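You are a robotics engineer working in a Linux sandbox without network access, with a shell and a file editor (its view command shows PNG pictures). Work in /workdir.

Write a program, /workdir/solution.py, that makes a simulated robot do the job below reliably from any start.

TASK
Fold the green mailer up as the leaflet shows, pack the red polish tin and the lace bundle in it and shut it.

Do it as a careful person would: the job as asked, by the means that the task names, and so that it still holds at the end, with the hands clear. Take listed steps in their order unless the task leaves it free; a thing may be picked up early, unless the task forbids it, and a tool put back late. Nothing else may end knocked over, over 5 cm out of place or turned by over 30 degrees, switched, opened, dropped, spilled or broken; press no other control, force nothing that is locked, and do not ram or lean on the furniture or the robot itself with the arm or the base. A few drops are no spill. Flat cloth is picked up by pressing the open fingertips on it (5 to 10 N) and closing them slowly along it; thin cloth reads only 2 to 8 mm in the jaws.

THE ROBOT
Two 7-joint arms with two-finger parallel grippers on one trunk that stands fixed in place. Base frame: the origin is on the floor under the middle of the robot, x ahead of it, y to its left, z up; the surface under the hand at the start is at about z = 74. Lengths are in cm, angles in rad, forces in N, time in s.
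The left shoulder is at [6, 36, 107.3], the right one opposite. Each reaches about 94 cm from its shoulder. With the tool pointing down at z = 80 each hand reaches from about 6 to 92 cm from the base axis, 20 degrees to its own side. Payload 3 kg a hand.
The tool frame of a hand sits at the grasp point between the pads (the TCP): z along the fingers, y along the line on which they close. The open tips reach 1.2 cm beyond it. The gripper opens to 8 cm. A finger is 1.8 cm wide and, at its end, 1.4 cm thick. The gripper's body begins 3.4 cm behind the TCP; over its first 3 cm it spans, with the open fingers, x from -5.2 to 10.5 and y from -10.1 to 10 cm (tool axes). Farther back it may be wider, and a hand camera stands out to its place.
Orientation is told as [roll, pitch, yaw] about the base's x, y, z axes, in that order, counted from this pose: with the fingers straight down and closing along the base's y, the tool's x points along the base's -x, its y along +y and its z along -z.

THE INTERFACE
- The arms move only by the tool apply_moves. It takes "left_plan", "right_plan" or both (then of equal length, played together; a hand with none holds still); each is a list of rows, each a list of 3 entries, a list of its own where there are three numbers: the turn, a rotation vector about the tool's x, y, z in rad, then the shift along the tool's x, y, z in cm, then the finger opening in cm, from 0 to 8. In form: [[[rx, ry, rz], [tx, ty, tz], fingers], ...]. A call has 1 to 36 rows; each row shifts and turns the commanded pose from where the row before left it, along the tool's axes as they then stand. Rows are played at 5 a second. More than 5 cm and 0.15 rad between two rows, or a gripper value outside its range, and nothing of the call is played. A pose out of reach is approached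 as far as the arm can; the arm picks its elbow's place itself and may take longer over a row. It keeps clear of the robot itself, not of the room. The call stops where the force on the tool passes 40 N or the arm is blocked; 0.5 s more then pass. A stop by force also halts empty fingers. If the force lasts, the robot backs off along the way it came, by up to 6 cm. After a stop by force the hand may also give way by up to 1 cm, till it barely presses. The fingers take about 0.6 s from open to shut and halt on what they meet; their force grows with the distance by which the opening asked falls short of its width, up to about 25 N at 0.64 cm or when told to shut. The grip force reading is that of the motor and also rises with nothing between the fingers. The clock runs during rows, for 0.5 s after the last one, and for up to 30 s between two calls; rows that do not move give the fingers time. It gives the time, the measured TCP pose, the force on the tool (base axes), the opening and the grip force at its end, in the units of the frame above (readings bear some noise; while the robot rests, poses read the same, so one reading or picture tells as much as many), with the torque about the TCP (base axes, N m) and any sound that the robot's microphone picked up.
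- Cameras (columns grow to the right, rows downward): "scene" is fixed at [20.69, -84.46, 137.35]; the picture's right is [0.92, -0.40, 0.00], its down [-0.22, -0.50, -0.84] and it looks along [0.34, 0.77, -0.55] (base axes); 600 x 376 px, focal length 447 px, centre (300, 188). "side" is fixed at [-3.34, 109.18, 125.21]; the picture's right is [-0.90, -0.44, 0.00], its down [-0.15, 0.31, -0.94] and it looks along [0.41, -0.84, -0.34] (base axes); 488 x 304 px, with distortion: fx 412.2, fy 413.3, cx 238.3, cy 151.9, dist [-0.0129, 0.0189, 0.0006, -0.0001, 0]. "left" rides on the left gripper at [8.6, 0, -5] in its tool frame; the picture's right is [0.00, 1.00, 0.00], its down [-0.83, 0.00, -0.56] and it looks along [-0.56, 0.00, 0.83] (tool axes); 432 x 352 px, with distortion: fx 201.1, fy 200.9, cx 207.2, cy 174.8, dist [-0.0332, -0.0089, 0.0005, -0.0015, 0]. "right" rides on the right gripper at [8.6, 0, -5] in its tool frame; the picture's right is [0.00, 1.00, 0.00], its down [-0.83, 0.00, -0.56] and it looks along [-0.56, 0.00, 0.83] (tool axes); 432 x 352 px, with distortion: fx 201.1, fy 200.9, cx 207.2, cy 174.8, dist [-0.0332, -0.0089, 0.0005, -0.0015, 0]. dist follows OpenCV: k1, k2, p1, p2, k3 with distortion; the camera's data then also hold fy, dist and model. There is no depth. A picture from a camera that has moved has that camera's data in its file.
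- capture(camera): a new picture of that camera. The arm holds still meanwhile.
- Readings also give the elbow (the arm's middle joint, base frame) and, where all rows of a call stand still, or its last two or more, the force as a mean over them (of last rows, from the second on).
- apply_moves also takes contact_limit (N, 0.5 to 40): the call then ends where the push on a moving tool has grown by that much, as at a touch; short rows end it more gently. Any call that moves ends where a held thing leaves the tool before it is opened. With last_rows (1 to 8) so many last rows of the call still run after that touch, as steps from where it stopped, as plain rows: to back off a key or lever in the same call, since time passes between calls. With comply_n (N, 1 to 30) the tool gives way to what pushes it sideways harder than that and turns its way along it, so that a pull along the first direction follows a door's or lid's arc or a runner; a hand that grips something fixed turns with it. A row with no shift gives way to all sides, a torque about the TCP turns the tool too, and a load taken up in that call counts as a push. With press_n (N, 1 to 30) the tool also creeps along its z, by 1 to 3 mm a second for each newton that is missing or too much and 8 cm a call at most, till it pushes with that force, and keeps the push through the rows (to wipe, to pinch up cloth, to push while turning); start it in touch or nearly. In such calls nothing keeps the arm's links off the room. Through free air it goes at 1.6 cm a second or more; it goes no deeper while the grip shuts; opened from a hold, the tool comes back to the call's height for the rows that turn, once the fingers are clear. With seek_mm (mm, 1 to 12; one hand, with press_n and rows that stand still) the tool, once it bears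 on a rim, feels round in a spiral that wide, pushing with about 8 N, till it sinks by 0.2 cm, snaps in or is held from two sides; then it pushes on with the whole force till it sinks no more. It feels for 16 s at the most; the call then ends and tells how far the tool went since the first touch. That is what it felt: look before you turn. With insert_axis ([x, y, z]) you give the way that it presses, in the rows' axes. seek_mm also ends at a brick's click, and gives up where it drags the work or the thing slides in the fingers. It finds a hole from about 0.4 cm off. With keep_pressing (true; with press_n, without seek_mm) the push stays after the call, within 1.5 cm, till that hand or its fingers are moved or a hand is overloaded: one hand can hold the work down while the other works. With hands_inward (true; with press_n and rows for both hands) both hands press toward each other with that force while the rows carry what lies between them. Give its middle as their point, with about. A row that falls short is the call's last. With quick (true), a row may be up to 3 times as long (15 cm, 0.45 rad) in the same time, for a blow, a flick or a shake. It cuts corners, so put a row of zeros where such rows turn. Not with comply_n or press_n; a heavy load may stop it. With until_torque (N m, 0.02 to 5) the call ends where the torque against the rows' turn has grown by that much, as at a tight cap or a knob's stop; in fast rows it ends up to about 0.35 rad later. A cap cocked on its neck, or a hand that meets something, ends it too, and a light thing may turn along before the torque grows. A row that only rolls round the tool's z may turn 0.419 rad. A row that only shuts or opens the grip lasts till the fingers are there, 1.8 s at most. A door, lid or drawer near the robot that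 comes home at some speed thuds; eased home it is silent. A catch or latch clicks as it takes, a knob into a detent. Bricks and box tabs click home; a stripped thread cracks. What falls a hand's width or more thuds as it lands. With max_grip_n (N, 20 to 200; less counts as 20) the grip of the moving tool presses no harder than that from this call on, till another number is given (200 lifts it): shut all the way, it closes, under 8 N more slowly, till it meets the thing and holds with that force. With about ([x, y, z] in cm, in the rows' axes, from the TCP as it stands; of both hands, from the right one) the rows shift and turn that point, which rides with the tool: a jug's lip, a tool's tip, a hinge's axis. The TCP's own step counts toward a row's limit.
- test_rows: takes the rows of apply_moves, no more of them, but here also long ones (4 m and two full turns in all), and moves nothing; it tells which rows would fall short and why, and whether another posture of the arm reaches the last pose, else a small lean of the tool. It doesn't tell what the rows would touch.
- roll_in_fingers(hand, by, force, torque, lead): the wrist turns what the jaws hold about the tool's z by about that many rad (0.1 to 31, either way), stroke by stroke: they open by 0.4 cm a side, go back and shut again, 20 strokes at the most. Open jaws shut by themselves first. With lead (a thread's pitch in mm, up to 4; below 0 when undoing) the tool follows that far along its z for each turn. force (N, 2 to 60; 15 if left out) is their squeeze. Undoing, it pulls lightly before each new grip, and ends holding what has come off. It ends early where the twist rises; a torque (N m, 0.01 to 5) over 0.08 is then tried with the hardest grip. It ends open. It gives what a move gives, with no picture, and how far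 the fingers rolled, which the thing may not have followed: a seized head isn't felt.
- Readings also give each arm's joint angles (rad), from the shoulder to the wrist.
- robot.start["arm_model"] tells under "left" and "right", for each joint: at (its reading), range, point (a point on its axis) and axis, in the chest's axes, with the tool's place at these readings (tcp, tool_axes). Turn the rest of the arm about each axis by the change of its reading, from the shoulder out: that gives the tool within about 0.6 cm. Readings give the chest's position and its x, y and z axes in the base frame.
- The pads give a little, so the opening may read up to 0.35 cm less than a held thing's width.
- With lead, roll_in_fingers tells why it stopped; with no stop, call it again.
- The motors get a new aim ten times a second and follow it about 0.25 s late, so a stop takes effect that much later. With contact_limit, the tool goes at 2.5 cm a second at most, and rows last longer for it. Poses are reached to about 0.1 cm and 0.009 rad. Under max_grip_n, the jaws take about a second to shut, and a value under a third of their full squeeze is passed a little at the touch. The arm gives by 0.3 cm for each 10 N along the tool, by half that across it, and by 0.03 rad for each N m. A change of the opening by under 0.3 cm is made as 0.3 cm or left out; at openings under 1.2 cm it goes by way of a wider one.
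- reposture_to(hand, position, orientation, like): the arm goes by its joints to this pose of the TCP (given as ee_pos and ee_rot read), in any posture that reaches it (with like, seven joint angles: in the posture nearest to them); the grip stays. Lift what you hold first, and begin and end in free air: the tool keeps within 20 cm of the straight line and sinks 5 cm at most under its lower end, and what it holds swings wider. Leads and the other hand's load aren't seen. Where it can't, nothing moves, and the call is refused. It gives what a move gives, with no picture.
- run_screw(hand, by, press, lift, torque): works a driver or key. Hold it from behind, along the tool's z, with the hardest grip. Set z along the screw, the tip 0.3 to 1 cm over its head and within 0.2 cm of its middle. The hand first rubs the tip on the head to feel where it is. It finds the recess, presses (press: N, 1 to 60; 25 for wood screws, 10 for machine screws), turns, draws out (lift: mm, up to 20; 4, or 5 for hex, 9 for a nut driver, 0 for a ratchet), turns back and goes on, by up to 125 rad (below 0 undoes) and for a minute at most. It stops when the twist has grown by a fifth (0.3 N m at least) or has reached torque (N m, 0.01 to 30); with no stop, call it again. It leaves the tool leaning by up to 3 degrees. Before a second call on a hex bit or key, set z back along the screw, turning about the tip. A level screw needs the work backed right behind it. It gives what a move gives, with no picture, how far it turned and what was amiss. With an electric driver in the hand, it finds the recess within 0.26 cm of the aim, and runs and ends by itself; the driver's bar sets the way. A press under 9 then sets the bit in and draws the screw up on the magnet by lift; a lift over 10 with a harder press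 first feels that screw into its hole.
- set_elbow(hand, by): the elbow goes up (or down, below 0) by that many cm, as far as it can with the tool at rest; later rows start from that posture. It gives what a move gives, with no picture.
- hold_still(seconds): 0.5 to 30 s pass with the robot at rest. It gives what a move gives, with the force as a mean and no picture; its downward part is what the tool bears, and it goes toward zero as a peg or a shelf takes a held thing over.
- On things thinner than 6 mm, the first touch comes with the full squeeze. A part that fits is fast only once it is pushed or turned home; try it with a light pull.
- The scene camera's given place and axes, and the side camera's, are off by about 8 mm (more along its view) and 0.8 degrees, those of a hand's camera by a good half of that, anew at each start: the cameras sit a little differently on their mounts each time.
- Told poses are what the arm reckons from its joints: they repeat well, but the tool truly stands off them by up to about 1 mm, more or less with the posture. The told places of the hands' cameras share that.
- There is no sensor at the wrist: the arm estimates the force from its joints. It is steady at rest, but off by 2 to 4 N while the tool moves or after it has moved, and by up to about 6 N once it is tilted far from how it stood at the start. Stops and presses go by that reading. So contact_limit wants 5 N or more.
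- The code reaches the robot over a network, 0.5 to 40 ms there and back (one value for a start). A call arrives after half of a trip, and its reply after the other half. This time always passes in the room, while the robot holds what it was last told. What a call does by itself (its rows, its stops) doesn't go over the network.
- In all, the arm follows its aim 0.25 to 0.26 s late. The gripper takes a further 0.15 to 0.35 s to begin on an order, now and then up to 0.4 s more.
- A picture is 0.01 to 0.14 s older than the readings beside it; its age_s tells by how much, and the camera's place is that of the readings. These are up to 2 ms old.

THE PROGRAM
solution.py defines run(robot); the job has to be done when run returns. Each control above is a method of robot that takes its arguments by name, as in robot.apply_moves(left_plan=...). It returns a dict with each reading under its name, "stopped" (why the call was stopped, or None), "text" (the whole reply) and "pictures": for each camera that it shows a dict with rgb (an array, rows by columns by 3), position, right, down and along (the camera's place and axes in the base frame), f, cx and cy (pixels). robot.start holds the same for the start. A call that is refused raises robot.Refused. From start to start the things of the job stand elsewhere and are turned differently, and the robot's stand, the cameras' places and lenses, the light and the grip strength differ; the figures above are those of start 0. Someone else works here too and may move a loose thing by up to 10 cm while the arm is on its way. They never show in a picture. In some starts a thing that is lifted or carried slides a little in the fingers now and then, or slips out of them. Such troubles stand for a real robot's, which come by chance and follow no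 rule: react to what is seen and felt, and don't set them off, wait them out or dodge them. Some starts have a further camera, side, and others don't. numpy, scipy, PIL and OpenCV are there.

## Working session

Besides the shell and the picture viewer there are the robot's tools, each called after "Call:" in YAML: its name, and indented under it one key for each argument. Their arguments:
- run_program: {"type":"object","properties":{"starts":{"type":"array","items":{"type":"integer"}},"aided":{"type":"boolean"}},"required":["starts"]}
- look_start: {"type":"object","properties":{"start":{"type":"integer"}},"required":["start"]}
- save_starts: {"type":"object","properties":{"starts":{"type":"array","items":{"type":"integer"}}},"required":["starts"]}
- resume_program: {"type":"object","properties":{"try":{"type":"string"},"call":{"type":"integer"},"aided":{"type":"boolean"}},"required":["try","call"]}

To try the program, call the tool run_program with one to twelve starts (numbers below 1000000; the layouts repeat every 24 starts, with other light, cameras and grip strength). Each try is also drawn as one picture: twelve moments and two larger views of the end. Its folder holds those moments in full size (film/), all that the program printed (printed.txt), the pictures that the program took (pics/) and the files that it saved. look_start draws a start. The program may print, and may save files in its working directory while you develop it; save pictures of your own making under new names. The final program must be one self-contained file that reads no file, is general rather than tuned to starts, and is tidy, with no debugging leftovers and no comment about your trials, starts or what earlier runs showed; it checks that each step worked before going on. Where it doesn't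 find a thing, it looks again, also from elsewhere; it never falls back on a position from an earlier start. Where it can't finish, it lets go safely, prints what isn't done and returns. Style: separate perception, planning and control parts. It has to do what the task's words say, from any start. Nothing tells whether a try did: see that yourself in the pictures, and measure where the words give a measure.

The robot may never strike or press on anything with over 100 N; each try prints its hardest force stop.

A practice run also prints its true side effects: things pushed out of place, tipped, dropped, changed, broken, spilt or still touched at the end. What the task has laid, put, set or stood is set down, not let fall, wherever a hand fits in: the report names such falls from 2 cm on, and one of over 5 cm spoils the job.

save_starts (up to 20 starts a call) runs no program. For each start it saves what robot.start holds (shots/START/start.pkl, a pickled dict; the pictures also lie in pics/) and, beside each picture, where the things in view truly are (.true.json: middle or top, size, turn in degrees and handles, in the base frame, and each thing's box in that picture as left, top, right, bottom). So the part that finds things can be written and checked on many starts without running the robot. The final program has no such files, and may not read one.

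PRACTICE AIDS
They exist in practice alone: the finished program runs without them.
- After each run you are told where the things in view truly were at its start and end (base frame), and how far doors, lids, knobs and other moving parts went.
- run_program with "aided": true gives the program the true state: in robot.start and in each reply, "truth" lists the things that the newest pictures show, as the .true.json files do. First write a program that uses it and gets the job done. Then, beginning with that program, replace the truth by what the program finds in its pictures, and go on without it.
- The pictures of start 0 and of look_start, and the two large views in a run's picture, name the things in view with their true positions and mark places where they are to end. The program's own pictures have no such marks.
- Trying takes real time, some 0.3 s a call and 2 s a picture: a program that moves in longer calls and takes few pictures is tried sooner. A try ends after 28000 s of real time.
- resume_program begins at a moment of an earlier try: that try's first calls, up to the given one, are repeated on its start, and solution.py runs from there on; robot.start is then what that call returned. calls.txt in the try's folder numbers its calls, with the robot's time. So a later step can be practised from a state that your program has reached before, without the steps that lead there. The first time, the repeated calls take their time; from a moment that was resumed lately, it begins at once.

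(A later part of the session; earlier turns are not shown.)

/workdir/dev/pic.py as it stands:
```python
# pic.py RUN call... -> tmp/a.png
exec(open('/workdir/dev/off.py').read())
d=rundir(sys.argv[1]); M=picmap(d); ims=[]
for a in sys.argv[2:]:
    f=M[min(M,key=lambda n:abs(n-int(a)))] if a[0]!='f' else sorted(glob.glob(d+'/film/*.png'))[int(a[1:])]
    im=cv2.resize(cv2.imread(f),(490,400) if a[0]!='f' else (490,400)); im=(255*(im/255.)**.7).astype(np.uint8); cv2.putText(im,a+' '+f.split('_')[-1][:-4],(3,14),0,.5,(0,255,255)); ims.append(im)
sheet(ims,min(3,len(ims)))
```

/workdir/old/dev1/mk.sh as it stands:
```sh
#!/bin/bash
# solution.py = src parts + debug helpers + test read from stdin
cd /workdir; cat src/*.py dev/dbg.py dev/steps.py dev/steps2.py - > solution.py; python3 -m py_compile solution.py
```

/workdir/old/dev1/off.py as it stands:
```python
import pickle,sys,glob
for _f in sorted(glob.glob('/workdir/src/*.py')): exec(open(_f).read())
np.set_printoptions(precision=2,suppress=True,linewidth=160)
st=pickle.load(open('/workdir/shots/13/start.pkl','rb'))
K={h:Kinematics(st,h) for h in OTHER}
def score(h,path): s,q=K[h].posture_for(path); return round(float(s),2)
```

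```bash
cd /workdir && sed -n '/== 405/,/== 547/p' runs/090_start39/log.txt | cut -c1-200; grep -E '^(40[5-9]|4[1-2][0-9]) ' runs/090_start39/detail.txt | cut -c1-200 | grep -v 'fly:\|park:\|rise:'; sed -n '/== 50/,/== 149/p' runs/090_start24/log.txt | cut -c1-160;  grep -E '^(11[2-9]|12[0-9]) ' runs/090_start24/detail.txt | cut -c1-190
```

```text
== 405 fold the right ears in t681 peak4
  408 see 0.05,0.13,0.2 w0.00 rfe-77 |  | (53.1,8.0,7)  L[ 3  0 -1]/0.29
  425 see 0.05,0.13,-0.0 w0.00 rfe-79 |  | (53.1,8.0,7)  L[ 1  1 -2]/0.29
Trying to fold the right ears in: it did not hold.
== 425 fold the right ears in t717 peak4
  428 see 0.05,0.14,0.0 w0.00 rfe-80 |  | (53.1,8.0,7)  L[ 1  2 -1]/0.29
  445 see 0.05,0.11,0.1 w0.02 rfe-7 | rfe=89 | (53.1,8.0,7)  L[ 2  0 -3]/0.29
== 445 lock the right wall t754 peak4
  448 see -0.08,0.14,-0.1 w0.03 rfe-7 rbe-8 | rbe=88 | (53.1,7.9,7)  L[ 2  2 -1]/0.29
  448 see -0.08,0.15,-0.2 w0.03 rfe-7 rbe-8 |  | (53.1,7.9,7)  L[ 2  2 -1]/0.29
   ! 482 stopped in row 2 (right hand): the held thing left the tool; the commanded pose is now the measured one
   ~ 488 heard: click, click
  506 see 0.08,0.09,0.3 w0.03 rfe-7 | riw=90 rwt=89 | (53.1,8.1,7)  L[ 1  1 -2]/0.29
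== 506 pack the lace bundle t851 peak31
  514 see -0.15,-0.01,0.6 w0.00  |  | (53.1,8.1,7) 
  contents (0, 0) 0
  520 lace (55.4,-36.2,-7) z0.8 err [-0.26  0.17] -0
  522 lace (55.4,-36.2,-7) z0.8 err [-0.39  0.2 ] -0
  524 lace (55.4,-36.2,-7) z0.8 err [-0.39  0.22] -0
  526 lace (55.4,-36.2,-7) z0.8 err [-0.55  0.24] -0
  532 lace (50.5,-16.6,35) z12.4 err [-0.39 -0.08] 1
  535 see -0.10,0.05,0.1 w0.00  | row=90 | (53.1,8.1,7)  R[ 1 -3  1]/2.33
  547 see -0.20,0.01,0.4 w0.00  |  | (52.8,8.1,6) 
  contents (1, -1) 24
== 547 pack the tin t906 peak4
410 sweep:1760/fold_ears L(-5.7,6.9,4.5)F[2 0 1]/0.29 R*(-8.8,-14.0,10.5)F[1 1 1]/0.00  box-0.0,-0.1,0  
411 sweep:1761/fold_ears L(-5.7,6.9,4.5)F[ 1  1 -1]/0.29 R*(-8.8,-14.0,4.6)F[1 1 0]/0.00  box-0.0,-0.1,0  
412 sweep:1762/fold_ears L(-5.7,6.9,4.5)F[ 2  1 -3]/0.29 R*(-3.5,-10.7,4.6)F[2 0 0]/7.39 rfe=164 box-0.1,-0.2,-0  
413 sweep:1763/fold_ears L(-5.7,6.9,4.5)F[ 4 -1 -2]/0.29 R*(-2.4,-12.7,10.6)F[ 1 -1  0]/0.00 rfe=88 box-0.0,-0.1,-0  
416 reposture:1418/fly L(-5.7,6.9,4.5)F[ 2  2 -3]/0.29  box-0.1,-0.1,-0  
418 sweep:1760/fold_ears L(-5.7,6.9,4.6)F[ 5  2 -2]/0.29 R*(-1.3,-16.1,9.9)F[-1  0  0]/0.00  box-0.1,-0.1,-0  
419 sweep:1761/fold_ears L(-5.7,6.9,4.5)F[ 3  2 -2]/0.29 R*(2.0,-16.1,4.9)F[ 0 -1 -1]/0.00  box-0.0,-0.1,-0  
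420 sweep:1762/fold_ears L(-5.7,6.9,4.6)F[ 2  2 -2]/0.29 R*(3.1,-10.6,4.9)F[-2  0 -1]/7.42 rbe=165 box0.0,-0.1,0  
421 sweep:1763/fold_ears L(-5.7,6.9,4.6)F[ 2  1 -3]/0.29 R*(-1.3,-12.7,9.9)F[ 1 -1 -1]/0.00 rbe=85 box-0.0,-0.1,-0  
== 50 break the back crease t62 peak4
  55 see -0.06,-0.07,0.2 w0.01  |  | (45.2,10.8,18) 
  106 see -0.12,-0.21,0.4 w0.00  |  | (45.2,10.8,18)  L[ 0  0 -1]/5.54 R[ 0 -1 -2]/7.98
  112 see -0.13,-0.18,0.4 w0.00  |  | (45.2,10.8,18)  L[ 0  1 14]/5.54 R[-1 -1 -2]/7.98
   ! 122 stopped in row 4 (left hand): the force on the tool passed its limit at 40 N (the readings are from after the 
  131 see 0.00,-0.06,0.1 w0.00  | riw=29 rwt=18 row=7 | (45.2,10.2,19)  R[ 4 -1 -1]/0.29
  149 see 0.04,0.05,0.1 w0.00  | riw=36 rwt=11 bw=34 | (45.2,10.2,19)  R[1 1 0]/0.29
== 149 raise the front wall t247 peak23
== 503 fold the right wing t879 peak9
  510 see -0.02,-0.09,-0.0 w0.00 tf-6 | llw=92 rwt=85 | (49.9,23.1,-8) 
  517 see 0.09,-0.14,0.4 w0.00  |  | (49.9,23.0,-8)  L[ 0 -5  0]/0.97
  529 see 0.06,-0.21,0.2 w0.00  | rlw=92 | (49.9,23.0,-8)  L[ 1 -3  0]/0.97
== 529 shut the lid t942 peak9
  536 see -0.04,-0.09,0.6 w0.01  |  | (49.9,23.0,-8) 
  548 see -0.15,-0.53,-0.2 w0.05 tf+21 | tf=48 lid=50 | (50.1,22.9,-7) 
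Trying to shut the lid: it did not hold.
== 548 shut the lid t977 peak18
  553 see 0.02,-0.45,0.4 w0.06 tf+20 |  | (50.1,22.9,-7) 
  565 see -0.00,-0.44,0.4 w0.05 tf+22 |  | (51.4,22.5,-7) 
Trying to shut the lid: it did not hold.
== 565 shut the lid t1004 peak20
  570 see 0.04,-0.41,0.5 w0.04 tf+20 |  | (51.4,22.5,-7) 
  581 see 0.09,-0.14,0.1 w0.10 tf+35 | lid=53 | (52.6,22.2,-7) 
Trying to shut the lid: it did not hold.
== 581 shut the lid t1032 peak17
  586 see -0.04,-0.34,0.3 w0.24 tf+31 fw-6 |  | (52.6,22.2,-7) 
  597 see -0.00,-0.41,0.2 w0.08 tf+21 fw-7 |  | (53.7,22.0,-7) 
Trying to shut the lid: it did not hold.
Not done: shut the lid
end 599 t1060 peak18
113 lift_edge:1634/take_handle L(0.1,3.3,1.7)F[ 0  1 14]/5.54 R*(-0.0,-19.7,2.5)F[-2 -1 -1]/7.98  box0.1,0.2,-0  
114 lift_edge:1636/take_handle L(0.1,3.3,1.7)F[ 0  0 13]/5.54 R*(-0.0,-19.7,1.5)F[-2  2  4]/7.96  box0.1,0.2,-0  
115 lift_edge:1639/take_handle L(0.1,3.3,1.7)F[ 0  1 14]/5.54 R*(0.0,-18.8,1.5)F[  1 -10  -1]/8.00  box0.1,0.2,-0  
116 lift_edge:1640/take_handle L(0.1,3.4,1.7)F[-1  5 15]/5.54 R*(0.0,-18.5,3.0)F[ 2 -5  0]/8.00 riw=4 rwt=4 row=2 box0.1,0.3,-0  
117 lift_edge:1643/take_handle L(0.1,3.4,1.7)F[-1  4 15]/5.54 R*(0.0,-19.2,1.6)F[ 1  1 -1]/7.98 riw=1 rwt=1 row=0 box0.1,0.3,-0  
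118 press:1364/lift_edge L*(0.1,3.4,1.7)F[ 0  6 21]/5.54 R(-0.0,-19.2,1.6)F[ 1  1 -1]/7.98  box0.1,0.3,-0  
119 lift_edge:1647/take_handle L(0.1,3.4,1.7)F[ 0  6 21]/5.54 R*(0.0,-18.6,1.5)F[  0 -10   1]/8.00  box0.1,0.3,-0  
120 lift_edge:1648/take_handle L(0.1,3.4,1.7)F[ 0  7 20]/5.54 R*(0.0,-17.7,6.4)F[ 2 -3  0]/8.00 riw=17 rwt=18 row=4 box0.1,0.3,-0  
121 take_handle:1624/hold_handle L(0.1,3.4,1.7)F[ 0  6 21]/5.54 R*(-0.0,-18.5,4.6)F[ 2  1 -1]/1.95 riw=8 rwt=10 row=17 box0.1,0.3,-0  
122 pinch:1351/take_handle L(0.2,3.4,1.7)F[ 0 -2  0]/5.54 R*(0.1,-19.2,4.4)F[2 1 0]/0.29 riw=26 rwt=20 row=8 box0.0,-0.3,0  stopped in row 4 (left hand): the force on the tool passed its lim
123 press:1364/pinch L*(0.2,3.3,1.7)F[ 0  1 14]/5.54 R(0.1,-19.2,4.4)F[3 1 1]/0.29  box0.0,-0.3,0  
124 pinch:1351/take_handle L(0.2,3.3,1.7)F[ 0  1 14]/5.54 R*(-0.0,-19.2,4.3)F[4 3 0]/0.29  box0.0,-0.3,0  
125 take_handle:1628/hold_handle L*(0.1,4.6,6.0)F[-1 -1 -2]/5.54 R(-0.0,-19.2,4.2)F[2 0 1]/0.29 riw=28 box-0.0,-0.4,0  
126 release:1545/take_handle L*(0.1,5.8,10.3)F[-1 -1 -1]/6.26 R(-0.0,-19.2,4.2)F[1 1 1]/0.29 row=7 box-0.0,-0.4,0  
127 rise:1384/park R(-0.0,-19.3,4.2)F[2 0 1]/0.29  box-0.0,-0.4,0  
128 park:1392/release R(-0.0,-19.3,4.3)F[2 1 1]/0.29  box-0.0,-0.4,0  
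129 fly:1413/look R(-0.0,-19.3,4.3)F[ 4 -1 -1]/0.29 riw=29 rwt=18 box-0.0,-0.4,0  
```

```bash
cd /workdir && cat dev/tr.py; cat dev/st.sh dev/mk.sh
```

```text
# ---- dev only
import builtins, traceback, pickle, base64, time
np.set_printoptions(precision=2, suppress=True, linewidth=170)
_log=open('log.txt','w')
def print(*a): builtins.print(*a,file=_log,flush=True)
def _ab(k): return ''.join(w[0] for w in k.split()) if ' ' in k else k
_PIV={'front wall':(-5.65,0),'back wall':(5.65,0),'left outer wall':(0,9.83),'right outer wall':(0,-9.83)}
USE_TRUTH=False; STATE=None; STOP=None; TRIES=None; QUIET=False
class Proxy:
    def __init__(s,robot,n=0): s.r=robot; s.n=n; s.start=robot.start; s.Refused=robot.Refused; s.T={}; s.fresh={}; s.rec=[]; s.take(robot.start); s.peak=0
    def take(s,rep):
        s.fresh={t['name'].replace('green mailer ',''):t for t in rep.get('truth') or []}; s.T.update(s.fresh); s.t=rep.get('time_s') or getattr(s,'__dict__').get('t',0)
    def __getattr__(s,name):
        f=getattr(s.r,name)
        def g(**k):
            s.n+=1; rep=f(**k); s.take(rep)
            if name=='capture': return rep
            detail(rep,k)
            if rep.get('stopped'): print('   !',s.n,rep['stopped'][:110])
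            for key in rep:
                if 'out of reach' in key: print('   !',s.n,key[:60])
            if 'heard' in rep['text']: print('   ~',s.n,re.search('heard[^\n]*',rep['text']).group(0)[:60])
            s.peak=max(s.peak,*[np.linalg.norm(rep[h+'_ft_force']) for h in OTHER])
            return rep
        return g
    def box(s,T):
        m=T.get('green mailer')
        if not m: return None
        M=Frame(*m['centre'][:2],wrap(m['yaw']+90)); A=[(0,0)]+[p for k,p in _PIV.items() if k in T]; B=[m['centre'][:2]]+[T[k]['pivot'][:2] for k in _PIV if k in T]
        if len(A)>2 and m['tilt']<2:
            A=np.array(A);B=np.array(B); x=A-A.mean(0); c=B-B.mean(0)
            th=np.degrees(np.arctan2((x[:,0]*c[:,1]-x[:,1]*c[:,0]).sum(),(x*c).sum())); th=M.heading+np.clip(wrap(th-M.heading),-.5,.5)
            M=Frame(*(B.mean(0)-yaw(th)[:2,:2]@A.mean(0)),th)
        return M
def _angles(T): return {k:t['now'] for k,t in T.items() if 'now' in t and k in PANELS}
def _fs(f): return '(%.1f,%.1f,%.0f)'%(*f.origin[:2],f.heading) if f else '?'
P=None; JOB=None; _last={}; _det=open('detail.txt','w'); _dl={}
def detail(rep,k):
    import sys
    f=sys._getframe(2); names=[]
    while f:
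        if f.f_code.co_name not in('play','move','act','achieve','run','<lambda>','g'): names.append('%s:%d'%(f.f_code.co_name,f.f_lineno) if not names else f.f_code.co_name)
        if len(names)>1: break
        f=f.f_back
    a=_angles(P.fresh); ch=' '.join('%s=%.0f'%(_ab(n),v) for n,v in a.items() if abs(v-_dl.get(n,0))>1.2); _dl.update({n:v for n,v in a.items() if abs(v-_dl.get(n,0))>1.2})
    B=JOB.box or Frame(0,0,0); m=P.fresh.get('green mailer'); M=P.box(P.fresh); out=[]
    for h in OTHER:
        if rep[h+'_ee_pos'][2]<100:
            p=np.array(rep[h+'_ee_pos']); out.append('%s%s(%.1f,%.1f,%.1f)F%s/%.2f'%(h[0].upper(),'*'*(h+'_plan' in k),*B.local(p),(B.rot.T@(rep[h+'_ft_force']-JOB.hands.rest_force[h])).round().astype(int),rep[h+'_opening']))
    builtins.print(P.n,'/'.join(names),*out,ch,'box%.1f,%.1f,%.0f'%(*B.local(M.origin)[:2],wrap(M.heading-B.heading)) if M else '',('tilt%d'%m['tilt']) if m and m['tilt']>1 else '',rep.get('stopped') or '',file=_det,flush=True)
def note(tag='',all=False):
    """true angles that changed since the last note"""
    a=_angles(P.fresh); H=JOB.hands; m=P.fresh.get('green mailer')
    ch=' '.join('%s=%.0f'%(_ab(k),v) for k,v in a.items() if abs(v-(0 if all else _last.get(k,0)))>2.5); _last.update({k:v for k,v in a.items() if abs(v-_last.get(k,0))>2.5})
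    print(' ',P.n,tag,'|',ch,'|',_fs(P.box(P.fresh)),('tilt%d'%m['tilt']) if m and m['tilt']>1 else '',*['%s%s/%.2f'%(h[0].upper(),(JOB.box.rot.T@H.force(h)).round().astype(int),H.opening(h)) for h in OTHER if H.aim[h].p[2]<100 and JOB.box])
_Eyes=Eyes
class Eyes(_Eyes):
    def shoot(s,hand,o):
        p=super().shoot(hand,o); p.tag=(P.n,hand,JOB.hands.opening(hand)); p.truth=P.fresh; return p
    def snap(s): return dict(box=s.box and (*s.box.origin[:2],s.box.heading),angles=dict(s.angles),moved=set(s.moved),cams={h:(c.mount,c.wood) for h,c in s.cameras.items()},site=s.site and (s.site.low,s.site.high,(*s.site.leaflet.origin[:2],s.site.leaflet.heading)))
    def record(s,kind,pictures,**k):
        T={}
        for p in pictures: T.update(p.truth)
        P.rec.append(dict(kind=kind,pics=[p.tag for p in pictures],T=T,**s.snap(),**k)); pickle.dump(P.rec,open('rec.pkl','wb')); return T
    def calibrate(s,pictures):
        T=s.record('cal',pictures); ok=super().calibrate(pictures); M=P.box(T)
        if M: print('  cal',ok,len(pictures),M.local(s.box.origin)[:2],'%.1f'%wrap(s.box.heading-M.heading))
        return ok
    def track(s,pictures,doubtful=()):
        T=s.record('track',pictures,doubtful=doubtful); M=P.box(T); a=_angles(T); fail=None
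        try: super().track(pictures,doubtful)
        except Failure as e: fail=e
        if M:
            P.fresh=T; e=M.local(s.box.origin)
            note('see %.2f,%.2f,%.1f w%.2f '%(e[0],e[1],wrap(s.box.heading-M.heading),s.wrong)+' '.join('%s%+.0f'%(_ab(k),s.angles[k]-v) for k,v in a.items() if abs(s.angles[k]-v)>(5 if 'top' not in k and 'inner' not in k else 14)))
        else: print(' ',P.n,'see w%.2f'%s.wrong,_fs(s.box),' '.join('%s=%.0f'%(_ab(k),v) for k,v in s.angles.items() if abs(v-_last.get(k,0))>4)); _last.update({k:v for k,v in s.angles.items() if abs(v-_last.get(k,0))>4})
        if USE_TRUTH and M: s.box=M; s.angles.update(a)
        elif fail: raise fail
    def contents(s,p):
        r=super().contents(p); print('  contents',r,'%.0f'%s.area); return r
    def find(s,name,pictures,floor=0.0,remember=True):
        T=s.record('find',pictures,name=name,floor=floor); f=super().find(name,pictures,floor,remember); t=T.get('red polish tin' if name==TIN else name)
        if t:
            F=Frame(*t['centre'][:2],t['yaw'])
            if not f or not remember or f.distance(F,0)>.3: print(' ',P.n,name[:4],_fs(F),'z%.1f'%(t['centre'][2]-74),'err',f and '%s %.0f'%((f.origin-F.origin)[:2],wrap(2*(f.heading-F.heading))/2*(name==LACE)))
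        else: print(' ',P.n,name[:4],f and _fs(f))
        return f
_Hands=Hands
class Hands(_Hands):
    def play(s,hand,path,*a,**k):
        a0=s.aim[hand]; why=super().play(hand,path,*a,**k)
        if why and 'reach' in why:
            goal=path[-1] if isinstance(path,list) else path; here=s.aim[hand]; o=s.aim[OTHER[hand]]
            print('     at',here.p,'z',here.rot[:,2],'x',here.rot[:,0],'goal',goal.p,'q',s.joints(hand),'other',o.p,str(s.state[why])[:200])
            try:
                r=P.r.test_rows(**{hand+'_plan':[[rotvec(here.rot.T@goal.rot).tolist(),(here.rot.T@(goal.p-here.p)).tolist(),goal.opening]]}); P.n+=1; print('     T',r['text'][:330].replace('\n',' '))
            except Exception as e: print('     T',repr(e)[:200])
        return why
_Job=Job
class Halt(BaseException): pass
def _plain(j):
    H=j.hands
    return dict(n=P.n,eyes=j.eyes.snap(),things={k:(*f.origin[:2],f.heading) for k,f in j.eyes.things.items()},places={k:(*f.origin[:2],f.heading) for k,f in j.places.items()},
      attrs={k:v for k,v in vars(j).items() if k not in('hands','eyes','planner','places','trail')},aim={h:(a.p,a.rot,a.opening) for h,a in H.aim.items()},rest=dict(H.rest_force),model=P.start['arm_model'])
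class Job(_Job):
    def achieve(s,goal,action,done,*more):
        if STATE and not getattr(P,'going',0):
            if goal!=STATE['goal']: return True
            P.going=1
        if goal==STOP: raise Halt
        def act():
            pickle.dump(dict(_plain(s),goal=goal),open('state_%d.pkl'%P.n,'wb')); print('==',P.n,goal,'t%.0f'%P.t,'peak%.0f'%P.peak); P.peak=0; action()
        ok=super().achieve(goal,act,done,*more)
        if goal=='find the things' and ok: print('  site',s.eyes.site.low,s.eyes.site.high,_fs(s.eyes.site.leaflet),*[_fs(p) for p in s.places.values()])
        return ok
def restore(j,S):
    E=j.eyes; e=S['eyes']; E.box=Frame(*e['box']); E.angles=e['angles']; E.moved=e['moved']; E.site=Site(*e['site'][:2],Frame(*e['site'][2]))
    for h,(m,w) in e['cams'].items(): E.cameras[h].mount,E.cameras[h].wood=m,w
    E.things={k:Frame(*v) for k,v in S['things'].items()}; j.places={k:Frame(*v) for k,v in S['places'].items()}; vars(j).update(S['attrs'])
    j.hands.aim={h:Pose(*v) for h,v in S['aim'].items()}; j.hands.rest_force=S['rest']; j.planner=Planner(j.hands.arm,E.site)
def run(robot):
    global P,JOB
    P=Proxy(robot,STATE['n'] if STATE else 0)
    if STATE: P.start=dict(P.start,arm_model=STATE['model'])
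    JOB=Job(P)
    if TRIES: JOB.TRIES=TRIES
    if STATE: restore(JOB,STATE)
    try: (globals().get('experiment') or (lambda j: j.run()))(JOB)
    except Halt: print('halt',P.n)
    except Exception: print(traceback.format_exc()[-900:])
    print('end',P.n,'t%.0f'%P.t,'peak%.0f'%P.peak)
#!/bin/bash
# prints a STATE line for resuming: st.sh RUNDIRPREFIX CALL
python3 -c "
import base64,glob
f=sorted(glob.glob('/workdir/runs/$1*/state_$2.pkl'))[-1]
print('STATE=pickle.loads(base64.b64decode(%r))'%base64.b64encode(open(f,'rb').read()))"
#!/bin/bash
# solution.py = src parts + dev files named as args + test read from stdin
cd /workdir; F=""; for f in "$@"; do F="$F dev/$f.py"; done; cat src/*.py $F - > solution.py; python3 -m py_compile solution.py
```

```bash
cd /workdir && cat src/c_zeyes.py; cat tmp/doubt.py; cat dev/off.py
```

```text
# ================================================================================= perception

def grown(mask, pixels):
    """A mask dilated by some pixels, or eroded if that is below 0."""
    kernel = np.ones((2 * abs(pixels) + 1,) * 2, np.uint8)
    return (cv2.dilate if pixels > 0 else cv2.erode)(mask.astype(np.uint8), kernel) > 0


def blobs(mask, least):
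    """The connected parts of a mask that have at least so many pixels, largest first."""
    _, labels, stats, _ = cv2.connectedComponentsWithStats(mask.astype(np.uint8), connectivity=4)
    sizes = stats[:, cv2.CC_STAT_AREA]
    return [labels == i for i in np.argsort(-sizes) if i and sizes[i] >= least]


class Camera:
    """What is learnt about a hand's camera: how it sits on its mount, and how it renders the table's wood."""

    def __init__(self):
        self.mount, self.wood = np.zeros(6), None


class Picture:
    """A picture without distortion, its colours measured against the wood."""

    def __init__(self, data, camera, opening):
        self.camera, self.told = camera, (np.c_[data["right"], data["down"], data["along"]], data["position"])
        self.lens = np.array([[data["f"], 0, data["cx"]], [0, data.get("fy", data["f"]), data["cy"]], [0, 0, 1]])
        rgb = cv2.undistort(data["rgb"].astype(np.float32), self.lens, np.array(data.get("dist", np.zeros(5))))
        red, green, blue = np.moveaxis(np.log(cv2.GaussianBlur(rgb, (0, 0), 0.6) + 4.0), 2, 0)
        tones = np.stack([red - green, green - blue, green], axis=-1)
        if camera.wood is None:
            camera.wood = np.median(tones[(abs(red - green - 0.25) < 0.2) & (abs(green - blue - 0.45) < 0.2)], axis=0)
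        self.redness, self.yellowness, self.light = np.moveaxis(tones - camera.wood, 2, 0)
        self.free = ~self.fingers(opening) & grown(rgb.sum(axis=2) > 0, -2)
        self.wood = (abs(self.redness) < 0.12) & (abs(self.yellowness) < 0.13) & (self.light > -1.0) & self.free
        self.green = (self.redness < -0.36) & (self.yellowness > -0.24) & self.free

    def fingers(self, opening):
        """The part of the picture that the hand's own fingers and body may hide."""
        axes, position = self.told
        tool = axes @ CAMERA_AXES.T
        finger = np.array([(x, opening / 2.0 + y, z) for x in (-1.1, 1.1) for y, z in (
            (-0.15, 1.3), (1.6, 1.3), (-0.15, -1.4), (3.4, -1.6))] + [(x, y, -3.4) for x in (-1.3, 1.3) for y in (3.5, 9.5)])
        body = np.array([(x, y, -3.2) for x in (-2.6, 2.6) for y in (-10.0, 10.0)])
        return np.any([self.covered(position + (part - CAMERA) @ tool.T)
                       for part in (finger, finger * (1, -1, 1), body)], axis=0)

    def place(self):
        """The camera's axes and position."""
        (axes, position), mount = self.told, self.camera.mount
        return axes @ Rotation.from_rotvec(mount[:3]).as_matrix(), position + axes @ mount[3:]

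    def rays(self, pixels):
        rays = np.c_[pixels, np.ones(len(pixels))] @ np.linalg.inv(self.lens).T
        return rays / np.linalg.norm(rays, axis=1)[:, None]

    def on_table(self, mask, height=0.0):
        """The points at a height over the table that the pixels of a mask show."""
        axes, position = self.place()
        rays = self.rays(np.argwhere(mask)[:, ::-1]) @ axes.T
        rays = rays[rays[:, 2] < -0.2]
        return position + rays * (TABLE + height - position[2]) / rays[:, 2:]

    def pixels(self, points):
        axes, position = self.place()
        seen = (points - position) @ axes @ self.lens.T
        return np.clip(seen[..., :2] / np.maximum(seen[..., 2:], 0.1), -9e3, 9e3).astype(np.float32)

    def covered(self, points):
        """The mask of the convex hull of some points."""
        hull = cv2.convexHull(self.pixels(points).astype(np.int32))
        return cv2.fillConvexPoly(np.zeros(self.light.shape, np.uint8), hull, 1) > 0

    def from_above(self, mask, points):
        """A mask, read at points of the table."""
        return cv2.remap(mask.astype(np.uint8), self.pixels(points), None, cv2.INTER_NEAREST) > 0


class Sight:
    """What a picture shows of a thing: rays to its outline, to pixels on it and to pixels beside it.

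    The outline runs where level passes zero between the masks on and beside.
    """

    def __init__(self, picture, level, on, beside, spacing):
        self.picture, outline = picture, []
        between = grown(grown(on, -1), 3) & grown(grown(beside, -1), 4)
        for step in ((0, 1), (1, 0)):
            ahead = np.roll(level, (-step[0], -step[1]), (0, 1))
            crossing = between & (level * ahead < 0)
            share = level[crossing] / (level - ahead)[crossing]
            outline.append((np.argwhere(crossing) + share[:, None] * step)[:, ::-1])
        outline = np.vstack(outline)
        parts = [outline[::len(outline) // 500 + 1]] + [
            spacing * np.argwhere(grown(mask, -1)[::spacing, ::spacing])[:, ::-1] for mask in (on, beside)]
        self.rays, self.counts = picture.rays(np.vstack(parts)), [len(part) for part in parts]
        self.least = np.repeat([-np.inf, 0.0, -np.inf], self.counts)
        self.most = np.repeat([np.inf, np.inf, 0.0], self.counts)

    def misfit(self, plates):
        """By how many cm each ray misses what it should meet.

        A plate is a pair of convex faces, of which the one toward the camera is seen.
        """
        axes, position = self.picture.place()
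        plates = (plates - position) @ axes
        upper = np.sum((plates[:, 0, 0] - plates[:, 1, 0]) * plates[:, 0, 0], axis=1) < 0.0
        corners = np.where(upper[:, None, None], plates[:, 0], plates[:, 1])
        ahead = np.roll(corners, 1, axis=1)
        planes = np.cross(corners, ahead)
        planes *= (np.linalg.norm(corners + ahead, axis=2) / 2.0 / np.linalg.norm(planes, axis=2))[..., None]
        planes *= -np.sign(np.einsum("pci,pi->p", planes, corners.mean(axis=1)))[:, None, None]
        outside = (planes @ self.rays.T).max(axis=1).min(axis=0)
        return np.clip(outside, self.least, self.most)


def with_corners(polygon, count=8):
    """The same polygon with so many corners, the added ones along its first edge."""
    polygon = np.asarray(polygon, float)
    return np.vstack([np.linspace(polygon[0], polygon[1], count - len(polygon) + 2), polygon[2:]])


def mailer_plates(box, angles):
    return box.world([[with_corners(face) for face in faces] for faces in panel_faces(angles).values()])


def stacked(outline, layers):
    """Plates for a thing that is made of level layers (height, scale in x, scale in y) of one outline."""
    return np.array([[[(x * long, y * wide, z) for x, y in outline]] * 2 for z, long, wide in layers])


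SHAPES = {
    TIN: stacked([polar((0, 0), 2.72, deg) for deg in range(0, 360, 20)], [(z, 1, 1) for z in (0.9, 1.4, 1.95)]),
    LACE: stacked([(5.1, 0.75), (3.0, 1.2), (-3.0, 1.2), (-5.1, 0.75), (-5.1, -0.75), (-3.0, -1.2), (3.0, -1.2),
                   (5.1, -0.75)], [(0.2, 0.96, 0.8), (0.6, 1, 1), (1.1, 1, 1), (1.6, 0.9, 0.75)])}


def cost(misfit, scale):
    return float(np.mean(np.log1p((misfit / scale) ** 2)))


def settle(misfit, prior, spread, scales, start=None):
    """The values near a prior that make a misfit small. Rays that miss by more than a scale count less and less."""
    values, spread = np.array(prior if start is None else start, float), np.array(spread, float)
    for scale in scales:
        now = misfit(values)
        slopes = np.array([misfit(values + 0.01 * step) - now for step in np.diag(spread)]) / 0.01
        weighted = slopes / (8.0 * (scale ** 2 + now ** 2))     # neighbouring rays err alike
        values -= spread * np.linalg.solve(weighted @ slopes.T + np.eye(len(values)),
                                           weighted @ now + (values - prior) / spread)
    return values


class Eyes:
    """Keeps track of the table, the mailer with all its angles and the loose things, by the hands' cameras."""

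    COARSE, FINE = (2.0, 2.0, 1.0, 1.0, 0.5), (0.4, 0.3, 0.2, 0.15, 0.1, 0.1, 0.08)

    def __init__(self, robot):
        self.robot, self.cameras = robot, {hand: Camera() for hand in OTHER}
        self.site, self.box, self.things = None, None, {}
        self.angles, self.moved = {name: 0.0 for name in PANELS if name != "base"}, set()

    def shoot(self, hand, opening):
        return Picture(self.robot.capture(camera=hand)["pictures"][hand], self.cameras[hand], opening)

    # ------------------------------------------------------------------------------------- the site

    def find_site(self, pictures):
        """The table ends where, seen from above, the wood gives out."""
        xs, ys = np.arange(0.0, 130.0, 0.5), np.arange(-90.0, 90.0, 0.5)
        grid = np.stack(np.broadcast_arrays(xs[:, None], ys, TABLE), axis=-1)
        top = np.any([picture.from_above(picture.wood | picture.green, grid) for picture in pictures], axis=0)

        def ends(along, share):
            run = along[blobs(share[None] > 0.35, 1)[0][0]]
            return run[0], run[-1]

        require(top.mean() > 0.1, "the table is not in sight")
        near, far = ends(xs, top[:, abs(ys - 15.0) < 25.0].mean(axis=1))
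        right, left = ends(ys, top[abs(xs - near - 15.0) < 12.0].mean(axis=0))
        self.site = Site((near, right), (far, left), self.find_leaflet(pictures))

    def find_leaflet(self, pictures):
        """Its face is the largest bright patch that stands on the wood."""
        sights, centres = [], []
        for picture in pictures:
            bright = (picture.light > 0.25) & (picture.yellowness < -0.17) & picture.free
            face = grown(grown(bright, 3), -3)
            for blob in blobs(face, 2500)[:1]:
                near = grown(blob, 40)
                sights.append(Sight(picture, -0.15 - picture.yellowness, blob & bright, picture.wood & near, 7))
                centres.append(picture.on_table(blob, 8.0))
        require(sights, "the leaflet is not in sight")
        x, y, _ = np.median(np.vstack(centres), axis=0)
        face = np.array([[Site.leaflet_corners(Frame(0, 0, 0))[:4] - (0, 0, TABLE)] * 2])
        starts = itertools.product(x + np.arange(-16, 9, 4), y + np.arange(-16, 17, 4), range(-30, 31, 10))
        return self.best_place(lambda place: place.world(face), sights, starts)[1]

    def best_place(self, plates, sights, starts):
        """The misfit and the place of a rigid shape that suit some sights best."""
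        def misfit(values):
            shape = plates(Frame(*values))
            return np.concatenate([sight.misfit(shape) for sight in sights])

        starts = sorted(starts, key=lambda values: cost(misfit(values), 2.0))[:8]
        fits = [settle(misfit, values, (8, 8, 30), self.COARSE + self.FINE[:3]) for values in starts]
        best = min(fits, key=lambda values: cost(misfit(values), 0.3))
        return misfit(best), Frame(*best[:2], wrap(best[2]))

    # ----------------------------------------------------------------------------------- the mailer

    def off_leaflet(self, picture):
        return ~grown(picture.covered(Site.leaflet_corners(self.site.leaflet)), 3)

    def mailer_sight(self, picture):
        around = sum(blobs(~picture.green, 2500), np.zeros_like(picture.wood))      # not what shows through its slots
        return Sight(picture, -0.26 - picture.redness, picture.green & self.off_leaflet(picture),
                     picture.wood & around, 9)

    def find_mailer(self, pictures):
        sights = [self.mailer_sight(picture) for picture in pictures]
        green = np.vstack([picture.on_table(picture.green & self.off_leaflet(picture), 2.0) for picture in pictures])
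        require(len(green) > 500, "the mailer is not in sight")
        shape = mailer_plates(Frame(0, 0, 0), self.angles) - (0, 0, TABLE)
        middle, centre = np.median(green, axis=0), shape.mean(axis=(0, 1, 2))
        starts = [(*(middle + (x, y, 0) - yaw(heading) @ centre)[:2], heading)
                  for x in (-6, -2, 2, 6) for y in (-6, -2, 2, 6) for heading in range(-180, 180, 15)]
        self.box = self.best_place(lambda place: place.world(shape), sights, starts)[1]

    def calibrate(self, pictures):
        """Learns how the cameras sit from views of the flat blank. Tells whether they all agree."""
        sights, cameras = [self.mailer_sight(picture) for picture in pictures], list(self.cameras.values())

        def misfits(values):
            self.box, cameras[0].mount, cameras[1].mount = Frame(*values[:3]), values[3:9], values[9:]
            plates = mailer_plates(self.box, self.angles)
            return [sight.misfit(plates) for sight in sights]

        prior = np.r_[self.box.origin[:2], self.box.heading, np.zeros(12)]
        spread = np.r_[3.0, 3.0, 5.0, np.tile([0.01, 0.01, 0.01, 0.5, 0.5, 0.8], 2)]
        values = settle(lambda values: np.concatenate(misfits(values)), prior, spread, self.COARSE[2:] + self.FINE)
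        return all(np.mean(abs(misfit) > 0.4) < 0.1 for misfit in misfits(values))

    def expect(self, angles):
        """Notes what some creases have been folded to."""
        self.angles.update(angles)
        self.moved.update(angles)

    def track(self, pictures, doubtful=()):
        """Measures the mailer's place and angles. Doubtful creases may stand at any angle."""
        sights, names = [self.mailer_sight(picture) for picture in pictures], list(self.angles)

        def misfit(values):
            plates = mailer_plates(Frame(*values[:3]), dict(zip(names, values[3:])))
            return np.concatenate([sight.misfit(plates) for sight in sights])

        def fitted():
            prior = np.array([*self.box.origin[:2], self.box.heading, *self.angles.values()])
            spread = np.array([3.0, 3.0, 8.0] + [6.0 if name in {*self.moved, *doubtful} else 1.5 for name in names])
            values = settle(misfit, prior, spread, self.COARSE[1:] + self.FINE[:2])
            for index in 2 * [3 + names.index(name) for name in doubtful]:
                trials = [np.r_[values[:index], deg, values[index + 1:]] for deg in range(-30, 131, 8)]
                best = min(trials, key=lambda trial: cost(misfit(trial), 0.3))
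                if cost(misfit(best), 0.3) < 0.85 * cost(misfit(values), 0.3) - 0.01:
                    prior[index] = best[index]
                    values = settle(misfit, prior, spread, self.FINE[:3], best)
            values = settle(misfit, prior, spread, self.FINE, values)
            return np.sum(abs(misfit(values)) > 0.5) / (1 + sum(sum(s.counts[:2]) for s in sights)), values

        wrong, values = fitted()
        if wrong > 0.12:
            self.find_mailer(pictures)
            wrong, values = min((wrong, values), fitted(), key=lambda fit: fit[0])
        self.box, self.angles, self.moved = Frame(*values[:3]), dict(zip(names, values[3:])), set()
        self.wrong = wrong
        require(wrong < 0.3, "the mailer does not look as it should")

    # ----------------------------------------------------------------------------- the loose things

    def find(self, name, pictures, floor=0.0, remember=True):
        """Where a loose thing lies, if some picture shows it; floor is the height of its underside."""
        fits = [fit for picture in pictures for fit in self.candidates(name, picture, floor)]
        overlap, place = max(fits, key=lambda fit: fit[0], default=(0.0, None))
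        if overlap < 0.6:
            return None
        heading = self.things[name].heading if name in self.things else 180.0
        place = Frame(*place.origin[:2], heading + (name == LACE) * wrap(2.0 * (place.heading - heading)) / 2.0)
        if remember:
            self.things[name] = place
        return place

    def contents(self, picture):
        """From a picture into the open box: how many things' worth of its floor is covered, and on which side."""
        floor, rim = (picture.covered(self.box.world([(x, y, z) for x in (-5.0, 5.0) for y in (-8.4, 8.4)]))
                      for z in (1.5, RIM))
        covered = grown(grown(floor & rim & picture.free & ~picture.green, -1), 1)
        self.area = area = 10.0 * 16.8 * covered.sum() / floor.sum()
        count = int(area > 10.0) + int(area > 32.0)
        return count, int(np.sign(self.box.local(picture.on_table(covered, 1.5))[:, 1].mean())) if count else 0

    def candidates(self, name, picture, floor):
        """Patches that are bluer than wood and have the thing's colours: how well it covers them, and where."""
        level = np.minimum(np.maximum(picture.redness, 0.0) - picture.yellowness - 0.12, picture.redness + 0.36)
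        patches, shape = (level > 0) & picture.free & self.off_leaflet(picture), SHAPES[name] + (0.0, 0.0, floor)
        for blob in blobs(grown(grown(grown(patches, 1), -2), 1), 60):
            points, red = picture.on_table(blob, floor + 1.2), np.mean(picture.redness[blob] > 0.15) > 0.18
            banded = np.ptp(np.percentile(picture.light[blob], (12, 88))) > 0.5 and picture.redness[blob].mean() > -0.14
            if len(points) > 30 and 2.5 < np.ptp(points, axis=0).max() < 16.0 and (name == TIN or banded and not red):
                middle, size = points.mean(axis=0), int(np.sqrt(blob.sum()))
                heading = bearing(np.linalg.svd(points - middle, full_matrices=False)[2][0])
                sight = Sight(picture, level, blob, (picture.wood | picture.green) & grown(blob, size), size // 12 + 1)
                place = self.best_place(lambda place: place.world(shape), [sight], [(*middle[:2], heading)])[1]
                model = picture.covered(place.world(shape.reshape(-1, 3)))
                bare_tin = name == TIN and not red      # its underside is known by the shape alone
                if self.site.inset(place.origin) > 0.0:
                    yield (model & blob).sum() / (model | blob).sum() - 0.25 * bare_tin, place
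exec(open('/workdir/dev/off.py').read())
from multiprocessing import Pool
def f(a):
    d,i=a; r=records(d)[i]; 
    try: E,P=replay(d,r,MAPS[d])
    except Exception as e: return []
    T={k:t['now'] for k,t in r['T'].items() if 'now' in t and k in PANELS}
    if 'green mailer' not in r['T'] or r['T']['green mailer']['tilt']>2: return []
    E.angles.update(T); m=r['T']['green mailer']; E.box=Frame(*m['centre'][:2],wrap(m['yaw']+90))
    try: E.track(P)
    except Failure: return []
    S=[E.mailer_sight(p) for p in P]
    def c(an): pl=mailer_plates(E.box,an); return cost(np.concatenate([s.misfit(pl) for s in S]),.3)
    c0=c(E.angles); out=[]
    for n in r['doubtful']:
        if n not in T: continue
        far=[(c({**E.angles,n:g}),g) for g in range(-30,131,8) if abs(g-T[n])>35]
        out.append((n.replace('left ','').replace('right ',''),d[-11:],r['pics'][0][0],round(T[n]),round(c0,3),round(min(far)[0]-c0,3),min(far)[1],round(c({**E.angles,n:(0 if T[n]>45 else 85)})-c0,3)))
    return out
D=[d for d in sorted(glob.glob('/workdir/runs/089*')) if glob.glob(d+'/rec.pkl')]
MAPS={d:picmap(d) for d in D}
J=[(d,i) for d in D for i,r in enumerate(records(d)) if r['kind']=='track' and r.get('doubtful')]
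with Pool() as Q: R=sum(Q.map(f,J,4),[])
pickle.dump(R,open('tmp/doubt.pkl','wb'))
for n in sorted({r[0] for r in R}):
  for lo,hi in ((-50,45),(45,200)):
    x=[r for r in R if r[0]==n and lo<=r[3]<hi]
    if x: print(n,'true',lo,len(x),'c0',np.percentile([r[4] for r in x],(10,50,90)).round(3).tolist(),'far-c0',np.percentile([r[5] for r in x],(0,10,50,90)).round(3).tolist(),'other-c0',np.percentile([r[7] for r in x],(0,10,50,90)).round(3).tolist())
import pickle,sys,glob,time,json
for _f in sorted(glob.glob('/workdir/src/*.py')): exec(open(_f).read())
np.set_printoptions(precision=2,suppress=True,linewidth=160)
st=pickle.load(open('/workdir/shots/13/start.pkl','rb'))
K={h:Kinematics(st,h) for h in OTHER}
def score(h,path): s,q=K[h].posture_for(path); return round(float(s),2)
def truth(s):
    T={}
    for f in glob.glob(f'/workdir/shots/{s}/pics/*.true.json'):
        for t in json.load(open(f))['things']: T[t['name']]=t
    return T
def loadpic(path,cam,opening=8.0):
    d=json.load(open(path.replace('.png','.json'))); d['rgb']=cv2.imread(path)[...,::-1].copy()
    for k in ('position','right','down','along'): d[k]=np.array(d[k])
    p=Picture(d,cam,opening); p.bgr=cv2.undistort(cv2.imread(path),p.lens,np.array(d.get('dist',np.zeros(5)))); p.name=path.split('/')[-1][:-4]; return p
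def draw(p,plates=None,sight=None,k=2,tint=True):
    im=(255*(p.bgr/255.)**.7).astype(np.uint8)
    if tint: im[~p.free]=im[~p.free]//2+(60,0,0)
    im=cv2.resize(im,None,fx=k,fy=k,interpolation=cv2.INTER_CUBIC)
    if plates is not None:
        ax,pos=p.place()
        for pl in plates:
            f=pl[0] if (pl[0,0]-pl[1,0])@(pl[0,0]-pos)<0 else pl[1]
            if ((f-pos)@ax)[:,2].min()>.5: cv2.polylines(im,[np.round(((p.pixels(f)+.5)*k-.5)*8).astype(np.int32)],True,(0,255,255),1,cv2.LINE_AA,3)
    if sight is not None:
        px=sight.rays@p.lens.T; px=px[:,:2]/px[:,2:]; m=sight.misfit(plates)
        for i,(q,e) in enumerate(zip(px,m)):
            if abs(e)>.3 or i<sight.counts[0]: cv2.circle(im,tuple(np.round((q+.5)*k-.5).astype(int).tolist()),1,(0,0,255) if abs(e)>.3 else (255,255,255),-1)
    cv2.putText(im,p.name,(3,14),0,.5,(0,255,255)); return im
def sheet(ims,n=3,out='/workdir/tmp/a.png'):
    ims=list(ims); ims+=[ims[0]*0]*(-len(ims)%n); cv2.imwrite(out,np.vstack([np.hstack(ims[i:i+n]) for i in range(0,len(ims),n)]))
def rundir(r): return sorted(glob.glob('/workdir/runs/%s*'%r))[-1]
def picmap(d):
    """call number -> picture file"""
    caps=[int(l.split()[0]) for l in open(d+'/calls.txt') if 'capture' in l]
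    fs=sorted((f for f in glob.glob(d+'/pics/*.png') if not f.split('/')[-1].startswith('000_')),key=lambda f:int(f.split('/')[-1].split('_')[0]))
    return dict(zip(caps[::-1],fs[::-1]))
def replay(d,r,M=None):
    """Eyes and pictures as they were for a record"""
    M=M or picmap(d); E=Eyes(None)
    for h,(m,w) in r['cams'].items(): E.cameras[h].mount,E.cameras[h].wood=m,w
    E.box=Frame(*r['box']); E.angles=dict(r['angles']); E.moved=set(r['moved']); E.site=Site(*r['site'][:2],Frame(*r['site'][2]))
    P=[loadpic(M[n],E.cameras[h],o) for n,h,o in r['pics']]
    for p,t in zip(P,r['pics']): p.name='%d %s'%t[:2]
    return E,P
def records(d): return pickle.load(open(d+'/rec.pkl','rb'))
```

```bash
cd /workdir && python3 dev/pic.py 090_start39 407 408 425 445 && sed -n '/== 362/,/== 405/p' runs/090_start39/log.txt | cut -c1-200
```

```text
== 362 fold the right ears in t595 peak33
  369 see -0.06,0.10,0.3 w0.01 rfe-6 | low=90 lbe=90 | (53.1,7.9,2) 
  378 see -0.03,0.15,0.4 w0.00 rfe-7 |  | (53.0,7.9,7)  L[ 1  1 -3]/0.29
  405 see 0.06,0.13,0.0 w0.00 rfe-76 | rfe=85 | (53.1,8.0,7)  L[ 3  0 -1]/0.29
Trying to fold the right ears in: it did not hold.
== 405 fold the right ears in t681 peak4
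```

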